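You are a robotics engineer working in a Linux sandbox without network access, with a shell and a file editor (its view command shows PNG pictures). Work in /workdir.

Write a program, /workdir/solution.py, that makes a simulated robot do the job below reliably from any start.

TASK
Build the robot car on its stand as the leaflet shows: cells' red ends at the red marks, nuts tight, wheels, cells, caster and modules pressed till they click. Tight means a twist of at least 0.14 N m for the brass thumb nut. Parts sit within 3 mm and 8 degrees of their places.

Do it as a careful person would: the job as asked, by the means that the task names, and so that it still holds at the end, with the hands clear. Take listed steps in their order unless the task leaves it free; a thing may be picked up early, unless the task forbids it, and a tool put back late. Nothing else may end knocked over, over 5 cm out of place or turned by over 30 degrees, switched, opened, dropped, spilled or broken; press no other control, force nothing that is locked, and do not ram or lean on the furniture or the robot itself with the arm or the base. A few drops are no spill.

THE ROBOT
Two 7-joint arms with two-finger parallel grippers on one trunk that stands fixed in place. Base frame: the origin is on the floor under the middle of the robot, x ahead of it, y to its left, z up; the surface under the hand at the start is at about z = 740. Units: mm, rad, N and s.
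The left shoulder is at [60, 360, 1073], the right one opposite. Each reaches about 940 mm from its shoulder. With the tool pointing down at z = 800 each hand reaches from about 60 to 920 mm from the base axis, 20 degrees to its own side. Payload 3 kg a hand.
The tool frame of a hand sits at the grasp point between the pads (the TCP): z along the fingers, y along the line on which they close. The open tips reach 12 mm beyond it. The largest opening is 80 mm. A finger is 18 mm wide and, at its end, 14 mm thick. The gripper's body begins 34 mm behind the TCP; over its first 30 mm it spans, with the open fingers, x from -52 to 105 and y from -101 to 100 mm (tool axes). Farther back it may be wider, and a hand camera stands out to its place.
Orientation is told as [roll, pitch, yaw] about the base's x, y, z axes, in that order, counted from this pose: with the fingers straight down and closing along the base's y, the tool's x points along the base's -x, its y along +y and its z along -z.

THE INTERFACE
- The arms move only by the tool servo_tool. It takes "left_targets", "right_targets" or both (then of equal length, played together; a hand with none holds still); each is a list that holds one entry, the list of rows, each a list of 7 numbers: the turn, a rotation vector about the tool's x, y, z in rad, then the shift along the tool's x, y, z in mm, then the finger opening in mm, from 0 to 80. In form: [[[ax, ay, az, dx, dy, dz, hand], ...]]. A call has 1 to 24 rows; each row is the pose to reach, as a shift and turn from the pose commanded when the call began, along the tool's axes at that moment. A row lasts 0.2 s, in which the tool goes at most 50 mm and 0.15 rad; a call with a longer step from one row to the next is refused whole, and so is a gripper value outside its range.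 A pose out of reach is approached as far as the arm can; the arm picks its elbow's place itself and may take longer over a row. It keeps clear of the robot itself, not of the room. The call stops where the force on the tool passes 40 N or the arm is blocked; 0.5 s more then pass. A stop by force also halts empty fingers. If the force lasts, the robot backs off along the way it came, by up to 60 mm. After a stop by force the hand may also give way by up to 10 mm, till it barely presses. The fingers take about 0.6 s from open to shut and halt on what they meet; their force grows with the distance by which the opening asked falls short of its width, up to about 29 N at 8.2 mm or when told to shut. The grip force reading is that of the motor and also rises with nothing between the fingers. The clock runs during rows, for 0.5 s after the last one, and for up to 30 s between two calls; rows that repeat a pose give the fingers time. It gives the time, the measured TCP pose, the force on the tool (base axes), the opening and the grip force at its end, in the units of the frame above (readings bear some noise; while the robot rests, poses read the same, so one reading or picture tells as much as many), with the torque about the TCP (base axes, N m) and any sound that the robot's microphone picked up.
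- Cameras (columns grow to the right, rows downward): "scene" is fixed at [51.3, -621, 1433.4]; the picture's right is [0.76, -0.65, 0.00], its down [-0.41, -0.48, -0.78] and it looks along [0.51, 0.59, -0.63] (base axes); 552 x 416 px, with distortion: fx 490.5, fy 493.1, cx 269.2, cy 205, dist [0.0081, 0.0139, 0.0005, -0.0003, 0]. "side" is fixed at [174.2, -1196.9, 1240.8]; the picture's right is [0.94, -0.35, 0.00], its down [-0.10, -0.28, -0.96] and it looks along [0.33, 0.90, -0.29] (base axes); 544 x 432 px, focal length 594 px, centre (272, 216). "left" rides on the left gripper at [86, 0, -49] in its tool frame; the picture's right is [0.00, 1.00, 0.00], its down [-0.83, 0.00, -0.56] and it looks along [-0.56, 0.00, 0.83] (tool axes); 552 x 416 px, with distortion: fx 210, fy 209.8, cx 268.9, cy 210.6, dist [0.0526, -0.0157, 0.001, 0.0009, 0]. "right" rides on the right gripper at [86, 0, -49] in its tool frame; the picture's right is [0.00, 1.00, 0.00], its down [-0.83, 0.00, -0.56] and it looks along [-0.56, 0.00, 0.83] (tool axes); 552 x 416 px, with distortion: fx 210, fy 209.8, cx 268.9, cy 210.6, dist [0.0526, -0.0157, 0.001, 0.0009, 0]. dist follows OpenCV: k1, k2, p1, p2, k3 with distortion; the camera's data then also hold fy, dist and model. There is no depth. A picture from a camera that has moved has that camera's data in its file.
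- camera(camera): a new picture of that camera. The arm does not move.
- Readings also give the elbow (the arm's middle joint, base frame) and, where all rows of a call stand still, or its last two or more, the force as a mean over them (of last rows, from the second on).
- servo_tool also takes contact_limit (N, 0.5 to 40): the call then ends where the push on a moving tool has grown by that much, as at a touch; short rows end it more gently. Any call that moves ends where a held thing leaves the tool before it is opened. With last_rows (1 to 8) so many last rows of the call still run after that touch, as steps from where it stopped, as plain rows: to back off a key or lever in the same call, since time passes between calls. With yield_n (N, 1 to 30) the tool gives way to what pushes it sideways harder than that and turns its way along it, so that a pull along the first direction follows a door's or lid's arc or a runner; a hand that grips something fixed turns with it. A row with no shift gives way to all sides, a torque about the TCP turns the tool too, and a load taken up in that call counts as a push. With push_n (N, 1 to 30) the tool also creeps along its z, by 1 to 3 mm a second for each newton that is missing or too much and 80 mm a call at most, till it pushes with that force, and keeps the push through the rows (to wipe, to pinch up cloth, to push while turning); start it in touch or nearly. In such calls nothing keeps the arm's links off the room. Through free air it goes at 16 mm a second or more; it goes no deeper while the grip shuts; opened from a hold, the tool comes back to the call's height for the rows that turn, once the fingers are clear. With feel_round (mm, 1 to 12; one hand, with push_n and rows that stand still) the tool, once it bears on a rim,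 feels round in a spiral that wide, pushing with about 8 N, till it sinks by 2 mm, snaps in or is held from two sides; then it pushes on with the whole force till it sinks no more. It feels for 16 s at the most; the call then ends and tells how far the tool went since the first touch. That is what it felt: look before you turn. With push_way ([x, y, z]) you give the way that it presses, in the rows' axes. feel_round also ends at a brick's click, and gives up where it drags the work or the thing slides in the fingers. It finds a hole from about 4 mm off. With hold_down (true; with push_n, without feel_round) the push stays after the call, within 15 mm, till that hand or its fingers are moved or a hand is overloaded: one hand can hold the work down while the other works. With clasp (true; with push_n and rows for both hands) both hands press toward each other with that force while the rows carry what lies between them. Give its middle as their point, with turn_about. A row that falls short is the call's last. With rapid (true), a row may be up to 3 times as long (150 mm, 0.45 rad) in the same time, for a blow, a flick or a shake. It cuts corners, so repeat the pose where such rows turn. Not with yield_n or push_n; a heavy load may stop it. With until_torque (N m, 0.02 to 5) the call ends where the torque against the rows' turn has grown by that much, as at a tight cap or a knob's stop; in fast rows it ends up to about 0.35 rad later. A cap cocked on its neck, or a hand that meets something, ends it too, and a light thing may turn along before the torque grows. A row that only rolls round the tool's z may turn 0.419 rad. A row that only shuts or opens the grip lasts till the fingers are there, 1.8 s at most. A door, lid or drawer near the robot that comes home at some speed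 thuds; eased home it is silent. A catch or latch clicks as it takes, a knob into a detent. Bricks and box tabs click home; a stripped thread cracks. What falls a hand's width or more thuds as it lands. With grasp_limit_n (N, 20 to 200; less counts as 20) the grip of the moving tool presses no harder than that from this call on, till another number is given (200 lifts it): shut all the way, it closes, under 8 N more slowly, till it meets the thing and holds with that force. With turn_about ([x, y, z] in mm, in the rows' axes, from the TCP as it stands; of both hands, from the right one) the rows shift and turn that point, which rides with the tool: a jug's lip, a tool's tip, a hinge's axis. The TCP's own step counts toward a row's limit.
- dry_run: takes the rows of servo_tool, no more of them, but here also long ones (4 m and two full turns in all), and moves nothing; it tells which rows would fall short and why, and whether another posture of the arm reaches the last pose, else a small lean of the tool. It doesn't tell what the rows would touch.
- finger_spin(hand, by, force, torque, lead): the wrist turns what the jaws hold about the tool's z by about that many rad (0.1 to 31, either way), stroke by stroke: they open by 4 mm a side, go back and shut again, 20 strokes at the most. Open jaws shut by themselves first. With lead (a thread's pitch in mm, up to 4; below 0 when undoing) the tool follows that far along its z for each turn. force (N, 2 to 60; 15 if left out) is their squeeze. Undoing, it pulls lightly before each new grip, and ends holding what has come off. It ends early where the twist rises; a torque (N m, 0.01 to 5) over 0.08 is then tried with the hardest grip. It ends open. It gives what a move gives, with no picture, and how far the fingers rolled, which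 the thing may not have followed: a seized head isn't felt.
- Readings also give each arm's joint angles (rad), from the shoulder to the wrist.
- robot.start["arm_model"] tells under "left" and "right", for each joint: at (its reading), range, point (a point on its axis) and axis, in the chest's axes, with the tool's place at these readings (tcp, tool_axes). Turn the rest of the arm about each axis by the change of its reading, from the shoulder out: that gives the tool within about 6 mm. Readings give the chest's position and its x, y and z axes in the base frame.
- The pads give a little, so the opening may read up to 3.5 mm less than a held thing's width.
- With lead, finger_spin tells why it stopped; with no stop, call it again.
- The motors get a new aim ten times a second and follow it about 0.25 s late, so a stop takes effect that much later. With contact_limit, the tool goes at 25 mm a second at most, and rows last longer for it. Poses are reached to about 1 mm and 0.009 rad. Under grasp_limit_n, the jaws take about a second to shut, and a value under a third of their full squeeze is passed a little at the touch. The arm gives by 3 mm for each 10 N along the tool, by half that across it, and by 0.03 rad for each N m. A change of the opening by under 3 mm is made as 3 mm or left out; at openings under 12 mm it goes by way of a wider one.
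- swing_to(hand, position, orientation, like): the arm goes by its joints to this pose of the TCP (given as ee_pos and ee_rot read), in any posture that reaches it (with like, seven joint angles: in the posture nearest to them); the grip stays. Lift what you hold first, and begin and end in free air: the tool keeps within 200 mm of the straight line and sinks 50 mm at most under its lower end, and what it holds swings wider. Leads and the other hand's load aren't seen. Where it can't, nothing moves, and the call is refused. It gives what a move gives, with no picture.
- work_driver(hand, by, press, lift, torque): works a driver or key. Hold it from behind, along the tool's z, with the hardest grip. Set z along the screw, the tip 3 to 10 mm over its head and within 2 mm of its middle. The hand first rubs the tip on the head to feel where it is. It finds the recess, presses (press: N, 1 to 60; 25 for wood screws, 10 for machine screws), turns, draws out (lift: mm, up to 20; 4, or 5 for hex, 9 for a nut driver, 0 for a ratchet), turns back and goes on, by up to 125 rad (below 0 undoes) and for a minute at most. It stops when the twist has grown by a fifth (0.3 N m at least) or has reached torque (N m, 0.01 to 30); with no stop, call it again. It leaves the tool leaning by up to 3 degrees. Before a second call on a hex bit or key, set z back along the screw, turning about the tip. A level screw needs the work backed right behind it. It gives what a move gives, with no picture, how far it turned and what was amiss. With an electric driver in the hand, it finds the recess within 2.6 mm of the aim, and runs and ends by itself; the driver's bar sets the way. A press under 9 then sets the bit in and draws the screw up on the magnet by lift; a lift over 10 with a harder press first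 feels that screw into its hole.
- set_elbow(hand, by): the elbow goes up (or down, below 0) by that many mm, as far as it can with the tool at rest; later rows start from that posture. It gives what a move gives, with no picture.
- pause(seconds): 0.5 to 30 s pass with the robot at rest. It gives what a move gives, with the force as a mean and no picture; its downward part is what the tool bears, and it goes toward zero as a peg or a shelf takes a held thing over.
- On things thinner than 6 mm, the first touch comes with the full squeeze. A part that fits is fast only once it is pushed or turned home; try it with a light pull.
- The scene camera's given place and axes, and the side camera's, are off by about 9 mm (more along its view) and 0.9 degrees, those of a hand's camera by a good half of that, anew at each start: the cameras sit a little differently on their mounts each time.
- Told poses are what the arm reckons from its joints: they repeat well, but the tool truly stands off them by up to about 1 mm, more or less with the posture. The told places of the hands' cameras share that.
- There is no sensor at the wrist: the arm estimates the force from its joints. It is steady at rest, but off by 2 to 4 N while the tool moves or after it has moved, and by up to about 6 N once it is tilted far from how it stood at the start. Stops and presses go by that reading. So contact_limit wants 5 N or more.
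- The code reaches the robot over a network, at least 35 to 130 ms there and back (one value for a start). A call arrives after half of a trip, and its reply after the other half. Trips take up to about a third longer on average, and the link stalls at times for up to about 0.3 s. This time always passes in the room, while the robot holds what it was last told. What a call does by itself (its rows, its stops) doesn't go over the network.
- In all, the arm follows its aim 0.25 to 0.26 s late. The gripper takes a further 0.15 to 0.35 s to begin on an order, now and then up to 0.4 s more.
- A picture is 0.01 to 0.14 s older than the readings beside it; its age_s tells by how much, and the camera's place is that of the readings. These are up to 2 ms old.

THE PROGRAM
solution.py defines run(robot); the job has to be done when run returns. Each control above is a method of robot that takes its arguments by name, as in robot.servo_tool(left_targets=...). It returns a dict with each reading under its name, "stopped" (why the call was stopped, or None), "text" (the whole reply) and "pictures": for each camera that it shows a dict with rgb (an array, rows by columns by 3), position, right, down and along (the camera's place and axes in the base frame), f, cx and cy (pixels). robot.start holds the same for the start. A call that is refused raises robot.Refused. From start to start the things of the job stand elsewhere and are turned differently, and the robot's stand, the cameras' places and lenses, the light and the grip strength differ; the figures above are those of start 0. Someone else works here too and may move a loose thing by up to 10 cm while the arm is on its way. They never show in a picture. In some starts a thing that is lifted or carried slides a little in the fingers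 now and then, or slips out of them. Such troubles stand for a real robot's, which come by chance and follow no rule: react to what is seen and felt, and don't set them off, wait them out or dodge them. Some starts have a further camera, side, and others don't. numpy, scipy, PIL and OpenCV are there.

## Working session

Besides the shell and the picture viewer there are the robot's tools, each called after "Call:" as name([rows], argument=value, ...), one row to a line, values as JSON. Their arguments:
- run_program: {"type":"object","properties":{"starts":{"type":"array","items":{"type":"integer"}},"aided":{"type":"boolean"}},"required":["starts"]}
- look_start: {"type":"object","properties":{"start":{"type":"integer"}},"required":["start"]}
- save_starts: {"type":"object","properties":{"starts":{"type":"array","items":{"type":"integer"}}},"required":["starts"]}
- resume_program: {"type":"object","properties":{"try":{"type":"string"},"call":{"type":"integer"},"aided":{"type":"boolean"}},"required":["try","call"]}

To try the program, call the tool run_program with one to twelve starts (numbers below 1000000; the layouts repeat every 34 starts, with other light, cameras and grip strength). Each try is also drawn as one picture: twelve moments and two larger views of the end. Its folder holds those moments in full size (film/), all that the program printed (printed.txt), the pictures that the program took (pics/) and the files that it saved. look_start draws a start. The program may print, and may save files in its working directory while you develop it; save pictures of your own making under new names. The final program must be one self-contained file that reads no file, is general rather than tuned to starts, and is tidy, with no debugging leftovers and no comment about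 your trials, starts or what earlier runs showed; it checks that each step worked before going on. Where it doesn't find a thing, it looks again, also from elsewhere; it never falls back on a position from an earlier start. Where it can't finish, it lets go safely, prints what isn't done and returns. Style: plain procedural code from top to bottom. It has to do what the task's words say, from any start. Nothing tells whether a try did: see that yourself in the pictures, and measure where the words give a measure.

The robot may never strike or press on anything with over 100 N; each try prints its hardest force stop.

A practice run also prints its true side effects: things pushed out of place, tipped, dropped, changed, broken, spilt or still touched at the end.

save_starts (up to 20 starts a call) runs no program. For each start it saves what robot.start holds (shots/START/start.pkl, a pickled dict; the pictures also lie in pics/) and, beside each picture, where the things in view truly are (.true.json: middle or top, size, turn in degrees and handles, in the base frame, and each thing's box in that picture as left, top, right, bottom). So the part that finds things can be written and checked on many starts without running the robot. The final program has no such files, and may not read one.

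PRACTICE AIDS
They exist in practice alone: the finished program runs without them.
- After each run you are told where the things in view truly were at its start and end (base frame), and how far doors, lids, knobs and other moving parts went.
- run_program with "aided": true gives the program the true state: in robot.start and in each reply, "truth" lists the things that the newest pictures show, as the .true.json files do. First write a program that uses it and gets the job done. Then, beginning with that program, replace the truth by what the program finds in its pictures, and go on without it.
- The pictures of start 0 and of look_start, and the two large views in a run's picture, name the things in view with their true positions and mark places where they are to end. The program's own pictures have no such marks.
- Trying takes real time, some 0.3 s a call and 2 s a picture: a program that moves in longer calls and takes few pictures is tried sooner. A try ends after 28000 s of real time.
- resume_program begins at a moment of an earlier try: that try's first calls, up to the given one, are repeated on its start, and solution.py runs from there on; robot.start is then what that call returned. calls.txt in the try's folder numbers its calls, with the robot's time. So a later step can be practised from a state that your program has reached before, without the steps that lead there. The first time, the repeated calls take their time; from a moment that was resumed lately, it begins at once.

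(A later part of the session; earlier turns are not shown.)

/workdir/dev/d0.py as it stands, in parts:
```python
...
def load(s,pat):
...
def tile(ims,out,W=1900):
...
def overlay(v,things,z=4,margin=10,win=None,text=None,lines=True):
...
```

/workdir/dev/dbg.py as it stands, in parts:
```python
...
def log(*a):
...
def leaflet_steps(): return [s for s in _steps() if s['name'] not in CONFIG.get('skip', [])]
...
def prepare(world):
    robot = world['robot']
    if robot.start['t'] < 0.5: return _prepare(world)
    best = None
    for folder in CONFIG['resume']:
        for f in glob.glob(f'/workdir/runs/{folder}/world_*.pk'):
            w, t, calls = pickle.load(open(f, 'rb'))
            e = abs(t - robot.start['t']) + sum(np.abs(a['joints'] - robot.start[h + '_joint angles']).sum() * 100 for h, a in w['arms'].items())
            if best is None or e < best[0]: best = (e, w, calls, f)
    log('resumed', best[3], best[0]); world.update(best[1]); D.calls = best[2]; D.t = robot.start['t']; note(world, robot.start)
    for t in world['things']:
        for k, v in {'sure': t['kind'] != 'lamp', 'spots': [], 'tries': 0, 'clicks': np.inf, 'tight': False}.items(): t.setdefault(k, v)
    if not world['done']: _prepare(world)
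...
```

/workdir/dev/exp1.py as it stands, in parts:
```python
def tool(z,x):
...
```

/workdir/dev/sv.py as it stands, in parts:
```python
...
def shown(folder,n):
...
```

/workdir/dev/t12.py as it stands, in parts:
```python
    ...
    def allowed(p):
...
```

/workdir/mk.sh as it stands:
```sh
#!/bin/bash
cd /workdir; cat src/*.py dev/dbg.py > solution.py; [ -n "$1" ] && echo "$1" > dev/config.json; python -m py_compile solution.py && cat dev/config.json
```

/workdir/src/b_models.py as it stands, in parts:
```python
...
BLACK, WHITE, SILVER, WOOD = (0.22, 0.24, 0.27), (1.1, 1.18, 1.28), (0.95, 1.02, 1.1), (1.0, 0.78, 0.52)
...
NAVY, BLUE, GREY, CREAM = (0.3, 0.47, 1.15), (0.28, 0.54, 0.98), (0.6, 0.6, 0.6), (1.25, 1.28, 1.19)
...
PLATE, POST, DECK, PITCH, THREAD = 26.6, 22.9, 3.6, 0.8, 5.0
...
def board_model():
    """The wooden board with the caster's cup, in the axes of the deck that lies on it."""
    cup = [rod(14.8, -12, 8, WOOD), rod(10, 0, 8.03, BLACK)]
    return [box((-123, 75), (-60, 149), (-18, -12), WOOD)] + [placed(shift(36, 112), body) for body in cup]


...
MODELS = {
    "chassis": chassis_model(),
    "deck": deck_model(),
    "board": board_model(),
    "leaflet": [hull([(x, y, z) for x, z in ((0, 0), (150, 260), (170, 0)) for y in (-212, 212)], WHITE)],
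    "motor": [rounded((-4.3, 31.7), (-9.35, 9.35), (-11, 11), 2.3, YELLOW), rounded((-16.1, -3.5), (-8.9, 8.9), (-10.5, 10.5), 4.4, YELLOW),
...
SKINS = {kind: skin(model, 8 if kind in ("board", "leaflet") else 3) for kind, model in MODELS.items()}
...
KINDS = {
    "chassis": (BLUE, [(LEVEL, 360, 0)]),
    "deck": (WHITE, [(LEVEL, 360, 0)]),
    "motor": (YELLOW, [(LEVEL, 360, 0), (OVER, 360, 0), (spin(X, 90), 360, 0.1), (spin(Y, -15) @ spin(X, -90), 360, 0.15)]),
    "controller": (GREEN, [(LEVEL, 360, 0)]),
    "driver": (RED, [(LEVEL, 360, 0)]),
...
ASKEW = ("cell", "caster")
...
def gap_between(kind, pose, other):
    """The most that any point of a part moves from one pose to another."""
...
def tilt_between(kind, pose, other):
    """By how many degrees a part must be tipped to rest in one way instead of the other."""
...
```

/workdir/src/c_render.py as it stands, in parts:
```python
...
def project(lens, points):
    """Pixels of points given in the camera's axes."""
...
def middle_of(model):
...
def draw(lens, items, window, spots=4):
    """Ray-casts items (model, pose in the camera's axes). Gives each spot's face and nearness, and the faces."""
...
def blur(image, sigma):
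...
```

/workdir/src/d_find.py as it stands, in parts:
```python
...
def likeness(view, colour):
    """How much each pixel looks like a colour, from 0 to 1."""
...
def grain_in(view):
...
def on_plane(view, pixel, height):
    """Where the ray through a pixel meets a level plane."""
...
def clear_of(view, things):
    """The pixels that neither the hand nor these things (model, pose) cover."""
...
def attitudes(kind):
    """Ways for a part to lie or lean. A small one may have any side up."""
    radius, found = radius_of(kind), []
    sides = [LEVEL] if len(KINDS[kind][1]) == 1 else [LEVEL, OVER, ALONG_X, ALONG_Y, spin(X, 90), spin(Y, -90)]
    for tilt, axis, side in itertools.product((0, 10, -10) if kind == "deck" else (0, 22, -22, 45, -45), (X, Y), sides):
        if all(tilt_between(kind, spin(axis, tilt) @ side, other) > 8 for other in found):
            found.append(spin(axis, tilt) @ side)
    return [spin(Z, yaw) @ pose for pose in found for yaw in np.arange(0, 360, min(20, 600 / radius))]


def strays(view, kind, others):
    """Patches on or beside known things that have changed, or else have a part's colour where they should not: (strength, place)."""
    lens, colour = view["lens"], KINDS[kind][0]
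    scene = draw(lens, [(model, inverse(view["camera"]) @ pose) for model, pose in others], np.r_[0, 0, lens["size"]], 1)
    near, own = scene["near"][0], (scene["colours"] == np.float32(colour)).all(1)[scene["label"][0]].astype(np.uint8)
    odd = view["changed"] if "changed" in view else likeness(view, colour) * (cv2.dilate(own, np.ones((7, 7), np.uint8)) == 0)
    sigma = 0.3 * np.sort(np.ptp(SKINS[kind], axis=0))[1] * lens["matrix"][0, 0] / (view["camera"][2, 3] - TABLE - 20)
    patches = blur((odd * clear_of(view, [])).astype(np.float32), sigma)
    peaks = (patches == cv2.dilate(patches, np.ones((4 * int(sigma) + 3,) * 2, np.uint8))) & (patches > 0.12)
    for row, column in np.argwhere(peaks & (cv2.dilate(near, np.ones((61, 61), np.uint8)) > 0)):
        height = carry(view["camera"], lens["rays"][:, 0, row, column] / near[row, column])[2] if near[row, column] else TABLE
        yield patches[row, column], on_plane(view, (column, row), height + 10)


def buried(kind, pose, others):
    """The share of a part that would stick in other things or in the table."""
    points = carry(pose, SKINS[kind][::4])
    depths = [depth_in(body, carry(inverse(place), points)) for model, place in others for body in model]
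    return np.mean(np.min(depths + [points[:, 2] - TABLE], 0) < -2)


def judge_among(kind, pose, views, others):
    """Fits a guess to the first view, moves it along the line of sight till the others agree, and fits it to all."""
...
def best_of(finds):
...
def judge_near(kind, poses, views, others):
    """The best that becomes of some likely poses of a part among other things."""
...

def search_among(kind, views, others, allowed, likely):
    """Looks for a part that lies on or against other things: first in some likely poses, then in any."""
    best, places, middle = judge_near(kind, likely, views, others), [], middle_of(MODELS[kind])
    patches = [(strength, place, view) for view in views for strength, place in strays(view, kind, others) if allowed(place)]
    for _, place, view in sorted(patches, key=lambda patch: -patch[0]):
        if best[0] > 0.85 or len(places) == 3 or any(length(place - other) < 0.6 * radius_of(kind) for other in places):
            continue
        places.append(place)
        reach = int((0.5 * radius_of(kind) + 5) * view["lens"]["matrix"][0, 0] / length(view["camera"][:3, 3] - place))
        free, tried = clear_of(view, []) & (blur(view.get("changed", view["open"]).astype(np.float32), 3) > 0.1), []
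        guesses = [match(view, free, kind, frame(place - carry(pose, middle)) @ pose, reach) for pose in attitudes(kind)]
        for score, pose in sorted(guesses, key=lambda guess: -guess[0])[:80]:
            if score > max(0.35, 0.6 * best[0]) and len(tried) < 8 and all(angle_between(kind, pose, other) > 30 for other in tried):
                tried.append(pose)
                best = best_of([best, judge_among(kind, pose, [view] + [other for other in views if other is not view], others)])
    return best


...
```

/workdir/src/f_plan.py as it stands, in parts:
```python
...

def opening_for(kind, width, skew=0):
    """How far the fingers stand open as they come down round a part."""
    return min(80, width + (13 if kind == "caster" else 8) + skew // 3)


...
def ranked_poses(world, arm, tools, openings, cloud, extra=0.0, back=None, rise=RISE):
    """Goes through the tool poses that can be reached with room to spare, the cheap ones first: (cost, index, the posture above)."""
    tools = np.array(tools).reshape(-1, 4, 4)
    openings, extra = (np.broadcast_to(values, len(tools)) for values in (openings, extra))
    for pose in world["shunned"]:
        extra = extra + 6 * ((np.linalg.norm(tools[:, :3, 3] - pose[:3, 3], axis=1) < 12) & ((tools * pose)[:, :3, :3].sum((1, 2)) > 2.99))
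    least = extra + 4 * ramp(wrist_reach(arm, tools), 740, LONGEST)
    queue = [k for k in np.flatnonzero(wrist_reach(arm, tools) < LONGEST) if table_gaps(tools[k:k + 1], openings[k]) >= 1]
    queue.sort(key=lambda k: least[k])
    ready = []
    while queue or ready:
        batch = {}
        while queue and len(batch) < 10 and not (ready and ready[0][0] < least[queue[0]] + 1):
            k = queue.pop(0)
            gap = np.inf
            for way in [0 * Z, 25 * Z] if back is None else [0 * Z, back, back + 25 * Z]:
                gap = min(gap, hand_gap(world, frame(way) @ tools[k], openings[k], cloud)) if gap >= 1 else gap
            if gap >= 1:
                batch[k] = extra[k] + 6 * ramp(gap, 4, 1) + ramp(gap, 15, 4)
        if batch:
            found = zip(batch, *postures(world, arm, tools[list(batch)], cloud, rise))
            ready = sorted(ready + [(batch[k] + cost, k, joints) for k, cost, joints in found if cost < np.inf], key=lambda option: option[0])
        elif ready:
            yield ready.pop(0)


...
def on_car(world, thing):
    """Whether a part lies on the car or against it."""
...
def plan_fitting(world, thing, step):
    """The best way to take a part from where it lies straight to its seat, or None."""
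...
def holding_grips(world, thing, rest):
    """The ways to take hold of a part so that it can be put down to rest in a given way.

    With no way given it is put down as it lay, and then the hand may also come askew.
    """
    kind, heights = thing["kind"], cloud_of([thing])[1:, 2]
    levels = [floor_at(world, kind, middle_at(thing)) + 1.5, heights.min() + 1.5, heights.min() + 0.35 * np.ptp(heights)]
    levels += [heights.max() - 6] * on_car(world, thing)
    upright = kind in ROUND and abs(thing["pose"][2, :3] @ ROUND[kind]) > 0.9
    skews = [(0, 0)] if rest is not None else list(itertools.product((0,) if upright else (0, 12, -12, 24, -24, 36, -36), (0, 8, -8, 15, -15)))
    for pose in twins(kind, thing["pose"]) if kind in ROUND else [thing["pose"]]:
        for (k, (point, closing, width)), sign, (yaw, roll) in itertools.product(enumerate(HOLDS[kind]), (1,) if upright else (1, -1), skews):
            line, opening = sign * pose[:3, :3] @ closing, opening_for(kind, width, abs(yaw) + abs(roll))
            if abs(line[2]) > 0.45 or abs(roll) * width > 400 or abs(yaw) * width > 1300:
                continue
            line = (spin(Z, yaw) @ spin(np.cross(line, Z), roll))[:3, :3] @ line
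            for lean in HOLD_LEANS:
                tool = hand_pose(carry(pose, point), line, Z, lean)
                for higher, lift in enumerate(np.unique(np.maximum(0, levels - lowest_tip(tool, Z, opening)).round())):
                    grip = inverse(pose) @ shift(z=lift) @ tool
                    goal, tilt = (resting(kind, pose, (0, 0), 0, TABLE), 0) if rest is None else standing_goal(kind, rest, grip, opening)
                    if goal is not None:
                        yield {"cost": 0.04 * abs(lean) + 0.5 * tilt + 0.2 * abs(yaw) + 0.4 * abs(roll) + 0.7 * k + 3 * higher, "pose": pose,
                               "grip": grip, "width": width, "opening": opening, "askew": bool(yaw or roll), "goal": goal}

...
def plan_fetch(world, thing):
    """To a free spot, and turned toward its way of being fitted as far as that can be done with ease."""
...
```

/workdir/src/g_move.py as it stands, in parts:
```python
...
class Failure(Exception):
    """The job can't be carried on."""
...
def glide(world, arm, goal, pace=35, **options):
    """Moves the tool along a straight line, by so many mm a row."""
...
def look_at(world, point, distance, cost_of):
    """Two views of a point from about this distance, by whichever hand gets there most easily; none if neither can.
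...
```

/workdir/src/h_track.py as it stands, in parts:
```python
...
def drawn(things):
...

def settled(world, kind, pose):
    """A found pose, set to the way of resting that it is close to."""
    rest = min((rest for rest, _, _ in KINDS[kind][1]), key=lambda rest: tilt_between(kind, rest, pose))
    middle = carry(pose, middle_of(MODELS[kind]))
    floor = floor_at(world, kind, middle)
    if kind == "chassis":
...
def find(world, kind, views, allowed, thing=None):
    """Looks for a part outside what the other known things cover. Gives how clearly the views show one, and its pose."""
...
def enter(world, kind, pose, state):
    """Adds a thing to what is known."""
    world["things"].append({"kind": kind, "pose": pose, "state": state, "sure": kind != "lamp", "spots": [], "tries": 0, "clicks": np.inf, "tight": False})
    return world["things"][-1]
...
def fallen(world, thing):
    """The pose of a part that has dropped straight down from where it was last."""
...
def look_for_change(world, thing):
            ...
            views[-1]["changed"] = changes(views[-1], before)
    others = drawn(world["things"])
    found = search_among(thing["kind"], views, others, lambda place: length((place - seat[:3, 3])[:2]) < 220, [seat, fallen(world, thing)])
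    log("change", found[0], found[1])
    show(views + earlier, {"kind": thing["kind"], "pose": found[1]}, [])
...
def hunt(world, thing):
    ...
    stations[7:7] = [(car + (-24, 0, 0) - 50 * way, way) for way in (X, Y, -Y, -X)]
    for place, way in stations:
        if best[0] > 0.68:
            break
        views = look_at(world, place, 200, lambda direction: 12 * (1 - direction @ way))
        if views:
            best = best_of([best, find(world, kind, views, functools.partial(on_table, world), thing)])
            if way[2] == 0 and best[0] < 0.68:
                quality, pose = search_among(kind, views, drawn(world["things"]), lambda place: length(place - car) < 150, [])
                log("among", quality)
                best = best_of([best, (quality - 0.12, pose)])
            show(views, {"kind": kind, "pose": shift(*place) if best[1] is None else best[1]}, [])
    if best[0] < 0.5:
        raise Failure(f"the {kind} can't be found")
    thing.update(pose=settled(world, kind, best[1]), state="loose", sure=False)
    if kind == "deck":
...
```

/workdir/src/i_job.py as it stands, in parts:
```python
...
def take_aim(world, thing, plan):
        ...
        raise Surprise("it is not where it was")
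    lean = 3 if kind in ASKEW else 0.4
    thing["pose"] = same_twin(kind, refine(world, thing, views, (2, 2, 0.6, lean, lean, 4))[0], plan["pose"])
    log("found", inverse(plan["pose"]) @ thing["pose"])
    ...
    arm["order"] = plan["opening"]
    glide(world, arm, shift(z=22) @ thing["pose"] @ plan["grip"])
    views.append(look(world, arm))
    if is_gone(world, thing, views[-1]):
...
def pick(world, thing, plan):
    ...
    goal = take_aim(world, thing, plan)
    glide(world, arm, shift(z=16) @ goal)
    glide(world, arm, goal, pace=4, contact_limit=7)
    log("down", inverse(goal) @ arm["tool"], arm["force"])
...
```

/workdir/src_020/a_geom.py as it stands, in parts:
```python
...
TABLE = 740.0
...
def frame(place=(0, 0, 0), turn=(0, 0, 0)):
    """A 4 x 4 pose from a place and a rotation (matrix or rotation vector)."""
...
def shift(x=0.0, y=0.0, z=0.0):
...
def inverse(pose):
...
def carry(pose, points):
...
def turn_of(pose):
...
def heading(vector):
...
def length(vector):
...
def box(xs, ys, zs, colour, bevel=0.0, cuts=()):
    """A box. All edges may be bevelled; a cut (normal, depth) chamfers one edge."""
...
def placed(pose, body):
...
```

```bash
cd /workdir/dev; export OMP_NUM_THREADS=1 OPENBLAS_NUM_THREADS=1; cat > t46.py <<'E'
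from sv import *
w,_,_=pickle.load(open('/workdir/runs/021_start44/world_0767.pk','rb'))
others=drawn([t for t in w['things'] if t['kind']!='deck'])
ims=[]
for n,k in ((80,0),(81,0),(88,0)):
    vs,items,_=shown('021_start44',n);v=vs[k];lens=v['lens']
    scene = draw(lens, [(model, inverse(v["camera"]) @ pose) for model, pose in others], np.r_[0, 0, lens["size"]], 1)
    ch=[]
    for colour in (BLACK,WHITE):
        own=(scene["colours"] == np.float32(colour)).all(1)[scene["label"][0]].astype(np.uint8)
        ch.append(likeness(v,colour)*(cv2.dilate(own,np.ones((7,7),np.uint8))==0)*clear_of(v,[]))
    ims.append((np.dstack([ch[1],np.linalg.norm(grain_in(v),axis=2)*.6,ch[0]])*255).astype(np.uint8)[::-1,::-1][60:])
tile(ims,'s',1700)
E
python t46.py; grep -n "def fit" -A62 ../src/c_render.py
```

```text
174:def fit(model, pose, views, slack, sigmas, others=(), axes=np.eye(3), prior=None, ground=-np.inf):
175-    """Moves a model till its edges lie on the pictures'. Gives its pose and how well they agree (0 to 1).
176-
177-    slack tells how far it is likely to be off the prior pose: along the axes in mm, then about them in degrees.
178-    """
179-    prior = pose if prior is None else prior
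180-    middle = middle_of(model)
181-    firmness = 1 / np.r_[slack[:3], np.radians(slack[3:]), [0.25] * 3] ** 2
182-    for sigma in sigmas:
183-        pivot = frame(carry(pose, middle), axes)
184-        off = np.r_[(pivot[:3, 3] - carry(prior, middle)) @ axes, turn_of(pose @ inverse(prior)) @ axes, 0, 0, 0]
185-        matrix, vector, agreeing, shown = np.diag(firmness), -firmness * off, 0.0, 0.0
186-        for view in views:
187-            terms = edge_terms(view, items_in(view, model, pose, others), sigma, ground)
188-            change = block_diag(adjoint(inverse(view["camera"]) @ pivot), np.eye(3))
189-            matrix += 0.1 * change.T @ terms[0] @ change
190-            vector += 0.13 * change.T @ terms[1]
191-            agreeing, shown = agreeing + terms[2], shown + terms[3]
192-        step = np.linalg.solve(matrix, vector)
193-        pose = pivot @ frame(step[:3], step[3:6]) @ inverse(pivot) @ pose
194-    return pose, agreeing / (shown + 10)
```

View /workdir/v/s.png

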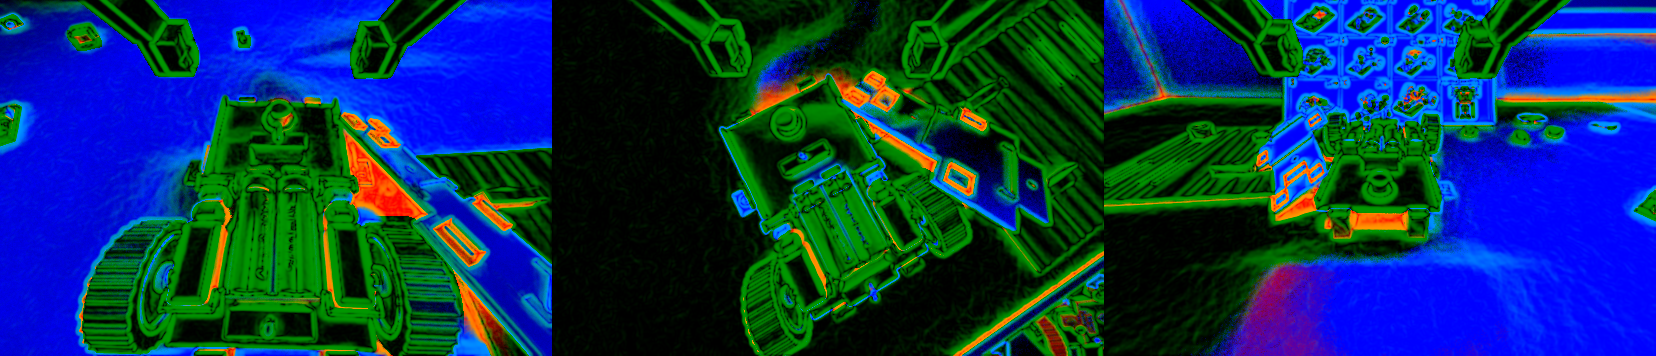

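```bash
cd /workdir; export OMP_NUM_THREADS=1 OPENBLAS_NUM_THREADS=1; sed -n 1,159p src/a_geom.py | grep -vE '^\s*$' | head -135; grep -n "def project" -A12 src/c_render.py; grep -n "def lens_of" -A18 src/c_render.py
```

```text
import functools
import itertools
import cv2
import numpy as np
from scipy.linalg import block_diag
from scipy.spatial import ConvexHull, cKDTree
from scipy.spatial.transform import Rotation
TABLE = 740.0
X, Y, Z = np.eye(3)
# ---------------------------------------------------------------- poses
def frame(place=(0, 0, 0), turn=(0, 0, 0)):
    """A 4 x 4 pose from a place and a rotation (matrix or rotation vector)."""
    pose = np.eye(4)
    pose[:3, :3] = turn if np.ndim(turn) == 2 else cv2.Rodrigues(np.array(turn, float))[0]
    pose[:3, 3] = place
    return pose
def shift(x=0.0, y=0.0, z=0.0):
    return frame((x, y, z))
def spin(axis, degrees):
    return frame(turn=np.radians(degrees) * np.asarray(axis, float))
def inverse(pose):
    return np.linalg.inv(pose)
def carry(pose, points):
    return np.asarray(points) @ pose[:3, :3].T + pose[:3, 3]
def turn_of(pose):
    return Rotation.from_matrix(pose[:3, :3]).as_rotvec()
def heading(vector):
    return float(np.degrees(np.arctan2(vector[1], vector[0])))
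def length(vector):
    return float(np.linalg.norm(vector))
def cross_matrix(v):
    return np.array([[0, -v[2], v[1]], [v[2], 0, -v[0]], [-v[1], v[0], 0.0]])
def adjoint(pose):
    """Maps a small move (shift, turn) from a pose's own axes to its parent's."""
    turn = pose[:3, :3]
    return np.block([[turn, cross_matrix(pose[:3, 3]) @ turn], [np.zeros((3, 3)), turn]])
# ---------------------------------------------------------------- convex solids
def solid(normals, reach, faces, low, high, colour):
    normals = np.array(normals, float)
    size = np.linalg.norm(normals, axis=1)
    return {"normals": normals / size[:, None], "reach": np.array(reach) / size, "faces": np.array(faces),
            "corners": np.array(list(itertools.product(*zip(low, high))), float), "colour": colour}
def box(xs, ys, zs, colour, bevel=0.0, cuts=()):
    """A box. All edges may be bevelled; a cut (normal, depth) chamfers one edge."""
    low, high = np.sort([xs, ys, zs]).T
    normals = [X, Y, Z, -X, -Y, -Z]
    depths = [0.0] * 6
    if bevel:
        cuts = [(a + b, bevel) for a, b in itertools.combinations(normals, 2) if a @ b == 0]
    for normal, depth in cuts:
        normals.append(np.array(normal, float))
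        depths.append(depth)
    reach = [np.maximum(n * low, n * high).sum() - d for n, d in zip(normals, depths)]
    return solid(normals, reach, range(len(normals)), low, high, colour)
def rounded(xs, ys, zs, radius, colour):
    """A box with all its edges rounded, so that only its outline shows."""
    low, high = np.sort([xs, ys, zs]).T
    normals = np.array([n for n in itertools.product((-1, -0.41, 0, 0.41, 1), repeat=3) if np.abs(n).max() == 1])
    reach = np.maximum(normals * (low + radius), normals * (high - radius)).sum(1) + radius * np.linalg.norm(normals, axis=1)
    return solid(normals, reach, [0] * len(normals), low, high, colour)
def lathe(profile, colour, sides=20, smooth=False):
    """A convex body of revolution about z, from (radius, z) pairs going upward."""
    angles = np.arange(sides) * 2 * np.pi / sides
    fit = (2 + np.cos(np.pi / sides)) / 3
    normals, reach, faces = [-Z, Z], [-profile[0][1], profile[-1][1]], [0, 1]
    for k, ((r0, z0), (r1, z1)) in enumerate(zip(profile, profile[1:])):
        normals += [(np.cos(a) * (z1 - z0), np.sin(a) * (z1 - z0), (r0 - r1) * fit) for a in angles]
        reach += [(r0 * (z1 - z0) + z0 * (r0 - r1)) * fit] * sides
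        faces += [2 if smooth else 2 + k] * sides
    r = max(radius for radius, _ in profile)
    return solid(normals, reach, faces, (-r, -r, profile[0][1]), (r, r, profile[-1][1]), colour)
def rod(radius, z0, z1, colour, sides=20):
    return lathe([(radius, z0), (radius, z1)], colour, sides)
def ball(radius, colour):
    angles = np.radians(np.linspace(-80, 80, 7))
    return lathe(list(zip(radius * 1.015 * np.cos(angles), radius * 1.015 * np.sin(angles))), colour, 14, True)
def placed(pose, body):
    normals = body["normals"] @ pose[:3, :3].T
    return dict(body, normals=normals, reach=body["reach"] + normals @ pose[:3, 3], corners=carry(pose, body["corners"]))
def socket(x, y, half_x, half_y, wall, z0, z1, colour, chamfer):
    """Four walls round a pocket, chamfered on the inside."""
    walls = []
    for s in (1, -1):
        walls.append(box((x + s * half_x, x + s * (half_x + wall)), (y - half_y - wall, y + half_y + wall), (z0, z1),
                         colour, cuts=[((-s, 0, 1), chamfer)]))
        walls.append(box((x - half_x - wall, x + half_x + wall), (y + s * half_y, y + s * (half_y + wall)), (z0, z1),
                         colour, cuts=[((0, -s, 1), chamfer)]))
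    return walls
def hull(points, colour):
    planes = np.unique(ConvexHull(points).equations.round(4), axis=0)
    return dict(solid(planes[:, :3], -planes[:, 3], range(len(planes)), (0, 0, 0), (0, 0, 0), colour), corners=np.array(points, float))
def depth_in(body, points):
    """How far points lie outside a solid; below 0 inside."""
    return (np.inner(body["normals"], points).T - body["reach"]).T.max(0)
def within(points, corners, margin):
    """The points that lie in the box round some corners."""
    for k, (low, high) in enumerate(zip(corners.min(0) - margin, corners.max(0) + margin)):
        points = points[(points[:, k] > low) & (points[:, k] < high)]
    return points
def skin(model, spacing):
    """Points all over the surface of a model."""
    points = []
    for body in model:
        low, high = body["corners"].min(0), body["corners"].max(0)
        grid = np.stack(np.meshgrid(*[np.linspace(a, b, 2 + int((b - a) / spacing)) for a, b in zip(low, high)]), -1).reshape(-1, 3)
        middle = (low + high) / 2
        rays = grid[((grid == low) | (grid == high)).any(1)] - middle
        points.append(middle + rays / (rays @ body["normals"].T / (body["reach"] - body["normals"] @ middle)).max(1)[:, None])
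    points = np.concatenate(points)
    buried = np.any([depth_in(body, points) < -0.3 for body in model], 0)
    return points[~buried]
22:def project(lens, points):
23-    """Pixels of points given in the camera's axes."""
24-    points = np.atleast_2d(points)
25-    flat = np.clip(points[:, :2] / np.maximum(points[:, 2:], 1.0), -1.6, 1.6)
26-    square = np.minimum((flat ** 2).sum(1, keepdims=True), 2.6)
27-    k1, k2, p1, p2 = lens["dist"][:4]
28-    bent = flat * (1 + k1 * square + k2 * square ** 2 + 2 * flat @ [[p2], [p1]]) + square * [p2, p1]
29-    return bent * lens["matrix"].diagonal()[:2] + lens["matrix"][:2, 2]
30-
31-
32-def window_of(lens, points, margin):
33-    """The part of the picture that holds these points: left, top, right, bottom."""
34-    pixels = project(lens, points)
8:def lens_of(picture):
9-    """The lens matrix, its distortion and the rays through four spots of each pixel."""
10-    matrix = np.array([[picture["f"], 0, picture["cx"]], [0, picture.get("fy", picture["f"]), picture["cy"]], [0, 0, 1.0]])
11-    dist = np.array(picture.get("dist", np.zeros(5)), float)
12-    key = matrix.tobytes() + dist.tobytes()
13-    if key not in LENSES:
14-        rows, columns = picture["rgb"].shape[:2]
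15-        spots = np.mgrid[:rows, :columns][::-1].transpose(1, 2, 0)[None] + SUBPIXELS[:, None, None]
16-        flat = cv2.undistortPoints(spots.reshape(-1, 1, 2), matrix, dist).reshape(4, rows, columns, 2)
17-        rays = np.stack([flat[..., 0], flat[..., 1], np.ones(flat.shape[:3])]).astype(np.float32)
18-        LENSES[key] = {"matrix": matrix, "dist": dist, "rays": rays, "size": np.array([columns, rows])}
19-    return LENSES[key]
20-
21-
22-def project(lens, points):
23-    """Pixels of points given in the camera's axes."""
24-    points = np.atleast_2d(points)
25-    flat = np.clip(points[:, :2] / np.maximum(points[:, 2:], 1.0), -1.6, 1.6)
26-    square = np.minimum((flat ** 2).sum(1, keepdims=True), 2.6)
```

```bash
cd /workdir; export OMP_NUM_THREADS=1 OPENBLAS_NUM_THREADS=1; python - <<'E'
p='src/d_find.py';s=open(p).read()
old=s[s.index('def strays('):s.index('def buried(')]
new='''def scene_in(view, things):
    """How near the known things (model, pose) are at each pixel, 0 where there is none, and their colour there."""
    lens = view["lens"]
    scene = draw(lens, [(model, inverse(view["camera"]) @ pose) for model, pose in things], np.r_[0, 0, lens["size"]], 1)
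    return scene["near"][0], scene["colours"][scene["label"][0]]


def unexplained(view, colour, colours):
    """How much each pixel looks like a colour that the known things don't have there."""
    own = (colours == np.float32(colour)).all(2).astype(np.uint8)
    return likeness(view, colour) * (cv2.dilate(own, np.ones((7, 7), np.uint8)) == 0)


def strays(view, kind, others):
    """Patches on or beside known things that have changed, or else have a part's colour where they should not: (strength, place)."""
    lens, (near, colours) = view["lens"], scene_in(view, others)
    odd = view["changed"] if "changed" in view else unexplained(view, KINDS[kind][0], colours)
    sigma = 0.3 * np.sort(np.ptp(SKINS[kind], axis=0))[1] * lens["matrix"][0, 0] / (view["camera"][2, 3] - TABLE - 20)
    patches = blur((odd * clear_of(view, [])).astype(np.float32), sigma)
    peaks = (patches == cv2.dilate(patches, np.ones((4 * int(sigma) + 3,) * 2, np.uint8))) & (patches > 0.12)
    for row, column in np.argwhere(peaks & (cv2.dilate(near, np.ones((61, 61), np.uint8)) > 0)):
        height = carry(view["camera"], lens["rays"][:, 0, row, column] / near[row, column])[2] if near[row, column] else TABLE
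        yield patches[row, column], on_plane(view, (column, row), height + 10)


def deck_guesses(views, others, last):
    """Poses, leaning in any way, in which the deck's dark sockets and pale plate would fall on such pixels.

    A swarm of poses round the last one is thinned out and bred anew, on ever sharper pictures.
    """
    points, random = SKINS["deck"], np.random.default_rng(0)
    rims = points[points[:, 2] > 8.9]
    plate = points[(np.abs(points[:, 2] - DECK) < 0.1) & (cKDTree(rims).query(points)[0] > 9)]
    marks = [rims[::len(rims) // 40], plate[::len(plate) // 50]]
    maps = [(unexplained(view, BLACK, scene_in(view, others)[1]) * clear_of(view, []), likeness(view, GREY) * (1 - likeness(view, BLACK))) for view in views]
    middle, spread = carry(last, points.mean(0)), np.array([110, 110, 35, 60, 28, 70])
    swarm = (*middle[:2], TABLE + 40, 0, 0, heading(last[:2, 0])) + spread * random.uniform(-1, 1, (40000, 6))
    for sigma in (6, 5, 4, 3, 2, 1.5):
        turns, scores = Rotation.from_euler("xyz", swarm[:, 3:], degrees=True).as_matrix(), 0
        for k, spots in enumerate(marks):
            places = ((spots - points.mean(0)) @ turns.transpose(0, 2, 1) + swarm[:, None, :3]).reshape(-1, 3)
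            for view, strengths in zip(views, maps):
                pixels = project(view["lens"], carry(inverse(view["camera"]), places)).astype(int)
                columns, rows = np.clip(pixels, -1, view["lens"]["size"]).T + 1
                shown = np.pad(blur(strengths[k].astype(np.float32), sigma), 1, constant_values=0.6 * k)[rows, columns]
                scores = scores + shown.reshape(len(swarm), -1).mean(1)
        order = np.argsort(-scores)
        order = order[np.sort(np.unique((swarm[order] / (spread * sigma / 25)).round(), axis=0, return_index=True)[1])[:100]]
        poses = [frame(swarm[k, :3], turns[k]) @ frame(-points.mean(0)) for k in order]
        swarm = np.repeat(swarm[order], 100, 0) + sigma * random.normal(0, (0.8, 0.8, 1, 1.2, 0.7, 0.6), (10000, 6))
    return poses


'''
s=s.replace(old,new)
open(p,'w').write(s)
E
cd dev; cat > t46.py <<'E'
from sv import *
w,_,_=pickle.load(open('/workdir/runs/021_start44/world_0767.pk','rb'))
others=drawn([t for t in w['things'] if t['kind']!='deck'])
ims=[]
last=frame((700,40,830))
for n,sel in ((81,[0,1]),(80,[0,1]),(82,[0,1])):
    vs,items,_=shown('021_start44',n);vs=[vs[k] for k in sel];t=time.time()
    P=deck_guesses(vs,others,last);print('t',time.time()-t)
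    tried=[];F=[]
    for p in P:
        if len(tried)<6 and all(gap_between('deck',p,o)>15 for o in tried):
            tried.append(p);q,f=judge_among('deck',p,vs,others);F.append((q,f));print(p[:3,3],np.degrees(turn_of(p)),'->',round(q,2),f[:3,3],np.degrees(turn_of(f)),round(buried('deck',f,others),2))
    print(time.time()-t)
    ims+=[overlay(vs[0],[(MODELS['deck'],p)],2,20) for p in (P[0],best_of(F)[1])]
tile(ims,'s',1700)
E
python t46.py
```

```text
t 2.2983458042144775
[684.77  97.15 772.55] [-29.55 -12.64  23.81] -> 0.84 [685.14  97.83 775.15] [-29.88 -12.59  23.62] 0.0
[683.47  91.88 779.32] [-31.15 -16.92  19.98] -> 0.84 [685.14  97.83 775.15] [-29.87 -12.59  23.63] 0.0
4.310396432876587
t 2.190035104751587
[665.59 119.66 752.08] [-44.33 -19.2   32.96] -> -0.08 [666.68 113.57 752.3 ] [-52.65 -19.64  37.47] 0.26
[655.54 134.01 731.42] [-47.14 -15.57  41.31] -> -0.36 [657.53 121.47 740.88] [-52.75 -17.41  44.42] 0.4
[672.12 109.16 765.82] [-42.85 -21.45  28.22] -> 0.32 [677.39 104.15 771.48] [-47.92 -23.64  26.73] 0.05
[659.   127.45 740.28] [-45.57 -17.35  37.73] -> -0.19 [662.85 116.85 747.74] [-52.76 -18.64  41.22] 0.32
[667.64 114.8  757.  ] [-42.56 -22.38  24.74] -> 0.21 [672.78 105.41 767.62] [-47.14 -23.68  26.24] 0.1
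6.791276931762695
t 2.350266218185425
[684.92  96.91 771.66] [-29.83 -12.22  24.  ] -> 0.91 [685.47  98.38 774.27] [-29.96 -12.58  23.63] 0.0
3.619040012359619
```

View /workdir/v/s.png

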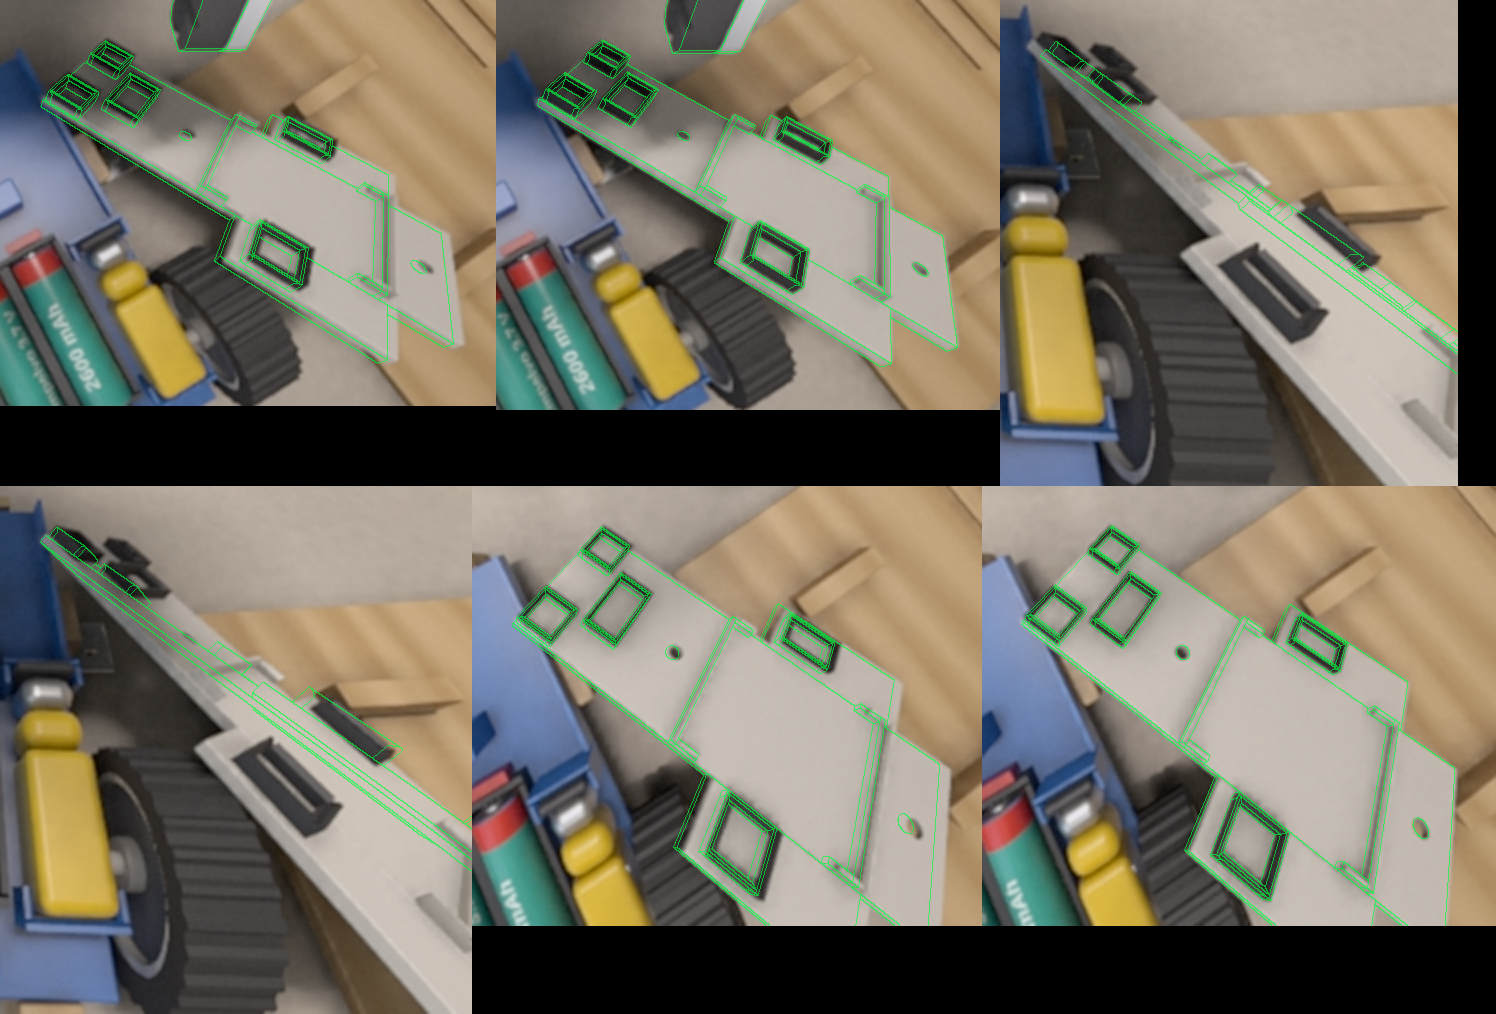

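```bash
cd /workdir/dev; export OMP_NUM_THREADS=1 OPENBLAS_NUM_THREADS=1; cat > t47.py <<'E'
from sv import *
w,_,_=pickle.load(open('/workdir/runs/021_start44/world_0767.pk','rb'))
B=w['board']['pose'];print(B[:3,3])
ims=[]
for n,k in ((82,0),(82,1),(81,0)):
    v=shown('021_start44',n)[0][k]
    xs,ys=np.meshgrid(np.arange(-130,90,.5),np.arange(-70,160,.5))
    px=project(v['lens'],carry(inverse(v['camera'])@B,np.c_[xs.ravel(),ys.ravel(),0*xs.ravel()])).astype(np.float32).reshape(*xs.shape,2)
    im=cv2.remap(v['rgb'],px[...,0],px[...,1],cv2.INTER_LINEAR).astype(np.uint8)[...,::-1].copy()
    for x in range(-120,90,20): cv2.line(im,((x+130)*2,0),((x+130)*2,460),(0,255,0) if x==0 else (90,90,90),1)
    for y in range(-60,160,20): cv2.line(im,(0,(y+70)*2),(440,(y+70)*2),(0,255,0) if y==0 else (90,90,90),1)
    ims.append(im)
tile(ims,'s',1700)
E
python t47.py
```

```text
[732.37 165.17 758.  ]
```

View /workdir/v/s.png

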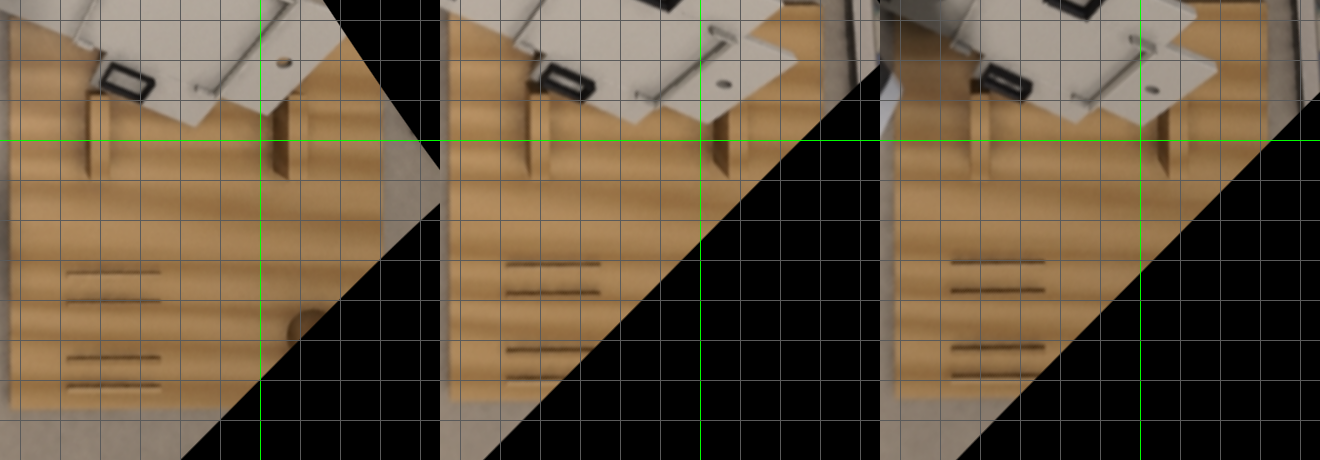

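```bash
cd /workdir; export OMP_NUM_THREADS=1 OPENBLAS_NUM_THREADS=1; python - <<'E'
def sub(p,*pairs):
    s=open(p).read()
    for a,b in pairs:
        assert s.count(a)==1,(p,a,s.count(a))
        s=s.replace(a,b)
    open(p,'w').write(s)
open('dev/ed.py','w').write('''def sub(p,*pairs):
    p='/workdir/'+p;s=open(p).read()
    for a,b in pairs:
        assert s.count(a)==1,(p,a,s.count(a))
        s=s.replace(a,b)
    open(p,'w').write(s)
''')
sub('src/b_models.py',('''    return [box((-123, 75), (-60, 149), (-18, -12), WOOD)] + [placed(shift(36, 112), body) for body in cup]''',
'''    ridges = [box((x - 5, x + 5), (-22, 22), (-12, 0), WOOD) for x in (-80, 19)]
    return [box((-123, 75), (-60, 149), (-18, -12), WOOD)] + ridges + [placed(shift(36, 112), body) for body in cup]'''))
sub('src/d_find.py',
('''        poses = [frame(swarm[k, :3], turns[k]) @ frame(-points.mean(0)) for k in order]
''','''        poses = [frame(swarm[k, :3], turns[k]) @ frame(-points.mean(0)) for k in order]
'''),
('''    return poses


def buried''','''    return [pose for k, pose in enumerate(poses) if all(gap_between("deck", pose, better) > 12 for better in poses[:k])][:3]


def buried'''),
('''itertools.product((0, 10, -10) if kind == "deck" else (0, 22, -22, 45, -45), (X, Y), sides)''','''itertools.product((0, 22, -22, 45, -45), (X, Y), sides)'''),
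('''def search_among(kind, views, others, allowed, likely):
    """Looks for a part that lies on or against other things: first in some likely poses, then in any."""
    best, places, middle = judge_near(kind, likely, views, others), [], middle_of(MODELS[kind])
    patches = [(strength, place, view) for view in views for strength, place in strays(view, kind, others) if allowed(place)]
''','''def search_among(kind, views, others, last, likely):
    """Looks for a part that lies on or against other things, round where it was last: first in some likely poses, then in any."""
    best, places, middle = judge_near(kind, likely, views, others), [], middle_of(MODELS[kind])
    if kind == "deck":
        return best_of([best] + [judge_among(kind, pose, views, others) for pose in deck_guesses(views, others, last)])
    patches = [(strength, place, view) for view in views for strength, place in strays(view, kind, others) if length(place[:2] - last[:2, 3]) < 220]
'''))
sub('src/h_track.py',
('''    others = drawn(world["things"])
    found = search_among(thing["kind"], views, others, lambda place: length((place - seat[:3, 3])[:2]) < 220, [seat, fallen(world, thing)])
''','''    found = search_among(thing["kind"], views, drawn(world["things"]), thing["pose"], [seat, fallen(world, thing)])
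'''),
('''    for place, way in stations:
        if best[0] > 0.68:
            break
        views = look_at(world, place, 200, lambda direction: 12 * (1 - direction @ way))
        if views:
            best = best_of([best, find(world, kind, views, functools.partial(on_table, world), thing)])
            if way[2] == 0 and best[0] < 0.68:
                quality, pose = search_among(kind, views, drawn(world["things"]), lambda place: length(place - car) < 150, [])
                log("among", quality)
                best = best_of([best, (quality - 0.12, pose)])
''','''    for k, (place, way) in enumerate(stations):
        if best[0] > 0.68:
            break
        views = look_at(world, place, 200, lambda direction: 12 * (1 - direction @ way))
        if views:
            best = best_of([best, find(world, kind, views, functools.partial(on_table, world), thing)])
            if best[0] < 0.68 and (way[2] == 0 or k < 3) and length((last - car)[:2]) < 300:
                quality, pose = search_among(kind, views, drawn(world["things"]), thing["pose"], [])
                log("among", quality)
                best = best_of([best, (quality - 0.12, pose)])
'''),
('''    if best[0] < 0.5:
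        raise Failure(f"the {kind} can't be found")
''','''    thing["vain hunts"] = (thing["vain hunts"] + 1) * (best[0] <= 0.68)
    if best[0] < 0.5 or thing["vain hunts"] > 2:
        raise Failure(f"the {kind} can't be found")
'''),
('''"spots": [], "tries": 0, "clicks": np.inf, "tight": False})''','''"spots": [], "tries": 0, "vain hunts": 0,
                            "clicks": np.inf, "tight": False})'''),
('''    rest = min((rest for rest, _, _ in KINDS[kind][1]), key=lambda rest: tilt_between(kind, rest, pose))
    middle = carry(pose, middle_of(MODELS[kind]))
''','''    rest, middle = nearest_rest(kind, pose), carry(pose, middle_of(MODELS[kind]))
'''),
('''def settled(world''','''def nearest_rest(kind, pose):
    return min((rest for rest, _, _ in KINDS[kind][1]), key=lambda rest: tilt_between(kind, rest, pose))


def may_lean(thing):
    """Whether a part's tilt has to be measured, because its way of resting does not tell it."""
    return thing["kind"] in ASKEW or tilt_between(thing["kind"], nearest_rest(thing["kind"], thing["pose"]), thing["pose"]) > 2


def settled(world'''))
sub('src/f_plan.py',
('''def opening_for(''','''def way_off(tool):
    """The steepest way along which the open fingers come off a part."""
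    up = Z - tool[2, 1] * tool[:3, 1]
    return up / length(up)


def pads_hold(kind, grip, width):
    """Whether both pads meet a part in this grip."""
    x, y, z = carry(inverse(grip), SKINS[kind]).T
    between = y[(np.abs(x) < 9) & (z > -6) & (z < 11.5)]
    return len(between) > 0 and np.ptp(between) > 0.8 * width


def opening_for('''),
('''            for way in [0 * Z, 25 * Z] if back is None else [0 * Z, back, back + 25 * Z]:
''','''            for way in [0 * Z, 25 * Z] + [15 * way_off(tools[k])] * int(abs(tools[k, 2, 1]) > 0.15) if back is None else [0 * Z, back, back + 25 * Z]:
'''),
('''            if abs(line[2]) > 0.45 or abs(roll)''','''            if abs(line[2]) > 0.75 or abs(roll)'''),
('''                    grip = inverse(pose) @ shift(z=lift) @ tool
''','''                    grip = inverse(pose) @ shift(z=lift) @ tool
                    if higher and not pads_hold(kind, grip, width):
                        break
'''),
('''0.4 * abs(roll) + 0.7 * k + 3 * higher, "pose": pose,
                               "grip": grip,''','''0.4 * abs(roll) + 0.7 * k + 3 * higher + 6 * abs(line[2]),
                               "pose": pose, "grip": grip,'''))
sub('src/i_job.py',
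('''    lean = 3 if kind in ASKEW else 0.4
''','''    lean = 3 if may_lean(thing) else 0.4
'''),
('''    glide(world, arm, shift(z=22) @ thing["pose"] @ plan["grip"])
''','''    glide(world, arm, frame(22 * way_off(thing["pose"] @ plan["grip"])) @ thing["pose"] @ plan["grip"])
'''),
('''    glide(world, arm, shift(z=16) @ goal)
''','''    glide(world, arm, frame(16 * way_off(goal)) @ goal)
'''))
sub('dev/dbg.py',("'tries': 0, 'clicks'","'tries': 0, 'vain hunts': 0, 'clicks'"))
E
cd dev; cat > t46.py <<'E'
from sv import *
w,_,_=pickle.load(open('/workdir/runs/021_start44/world_0767.pk','rb'))
deck=next(t for t in w['things'] if t['kind']=='deck')
others=drawn([t for t in w['things'] if t['kind']!='deck'])
vs,items,_=shown('021_start44',81);t=time.time()
q,deck['pose']=search_among('deck',vs,others,frame((700,40,830)),[]);print(q,time.time()-t)
print(on_car(w,deck))
step=dict(next(s for s in leaflet_steps() if s['name']=='deck'),host=w['car'])
for f in (lambda:plan_fetch(w,deck),lambda:plan_fitting(w,deck,step)):
    t=time.time();p=f();print(time.time()-t,p and (p['cost'],p['arm']['side'],p['grip'],p.get('goal'),p['askew']))
E
python t46.py
```

```text
0.843652452781949 3.1840646266937256
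True
0.5441112518310547 (np.float64(12.735218622601955), 'left', array([[ 1.  ,  0.  ,  0.06, 48.8 ],
       [-0.  , -1.  ,  0.  , -0.  ],
       [ 0.06, -0.  , -1.  ,  7.39],
       [ 0.  ,  0.  ,  0.  ,  1.  ]]), array([[  1.  ,   0.  ,  -0.05, 424.2 ],
       [ -0.  ,   1.  ,  -0.  , 150.  ],
       [  0.05,   0.  ,   1.  , 745.68],
       [  0.  ,   0.  ,   0.  ,   1.  ]]), False)
0.2954738140106201 (np.float64(23.027300997864018), 'right', array([[ -1. ,   0. ,   0. , -30. ],
       [  0. ,   1. ,   0. ,   0. ],
       [  0. ,   0. ,  -1. ,  13.8],
       [  0. ,   0. ,   0. ,   1. ]]), None, False)
```

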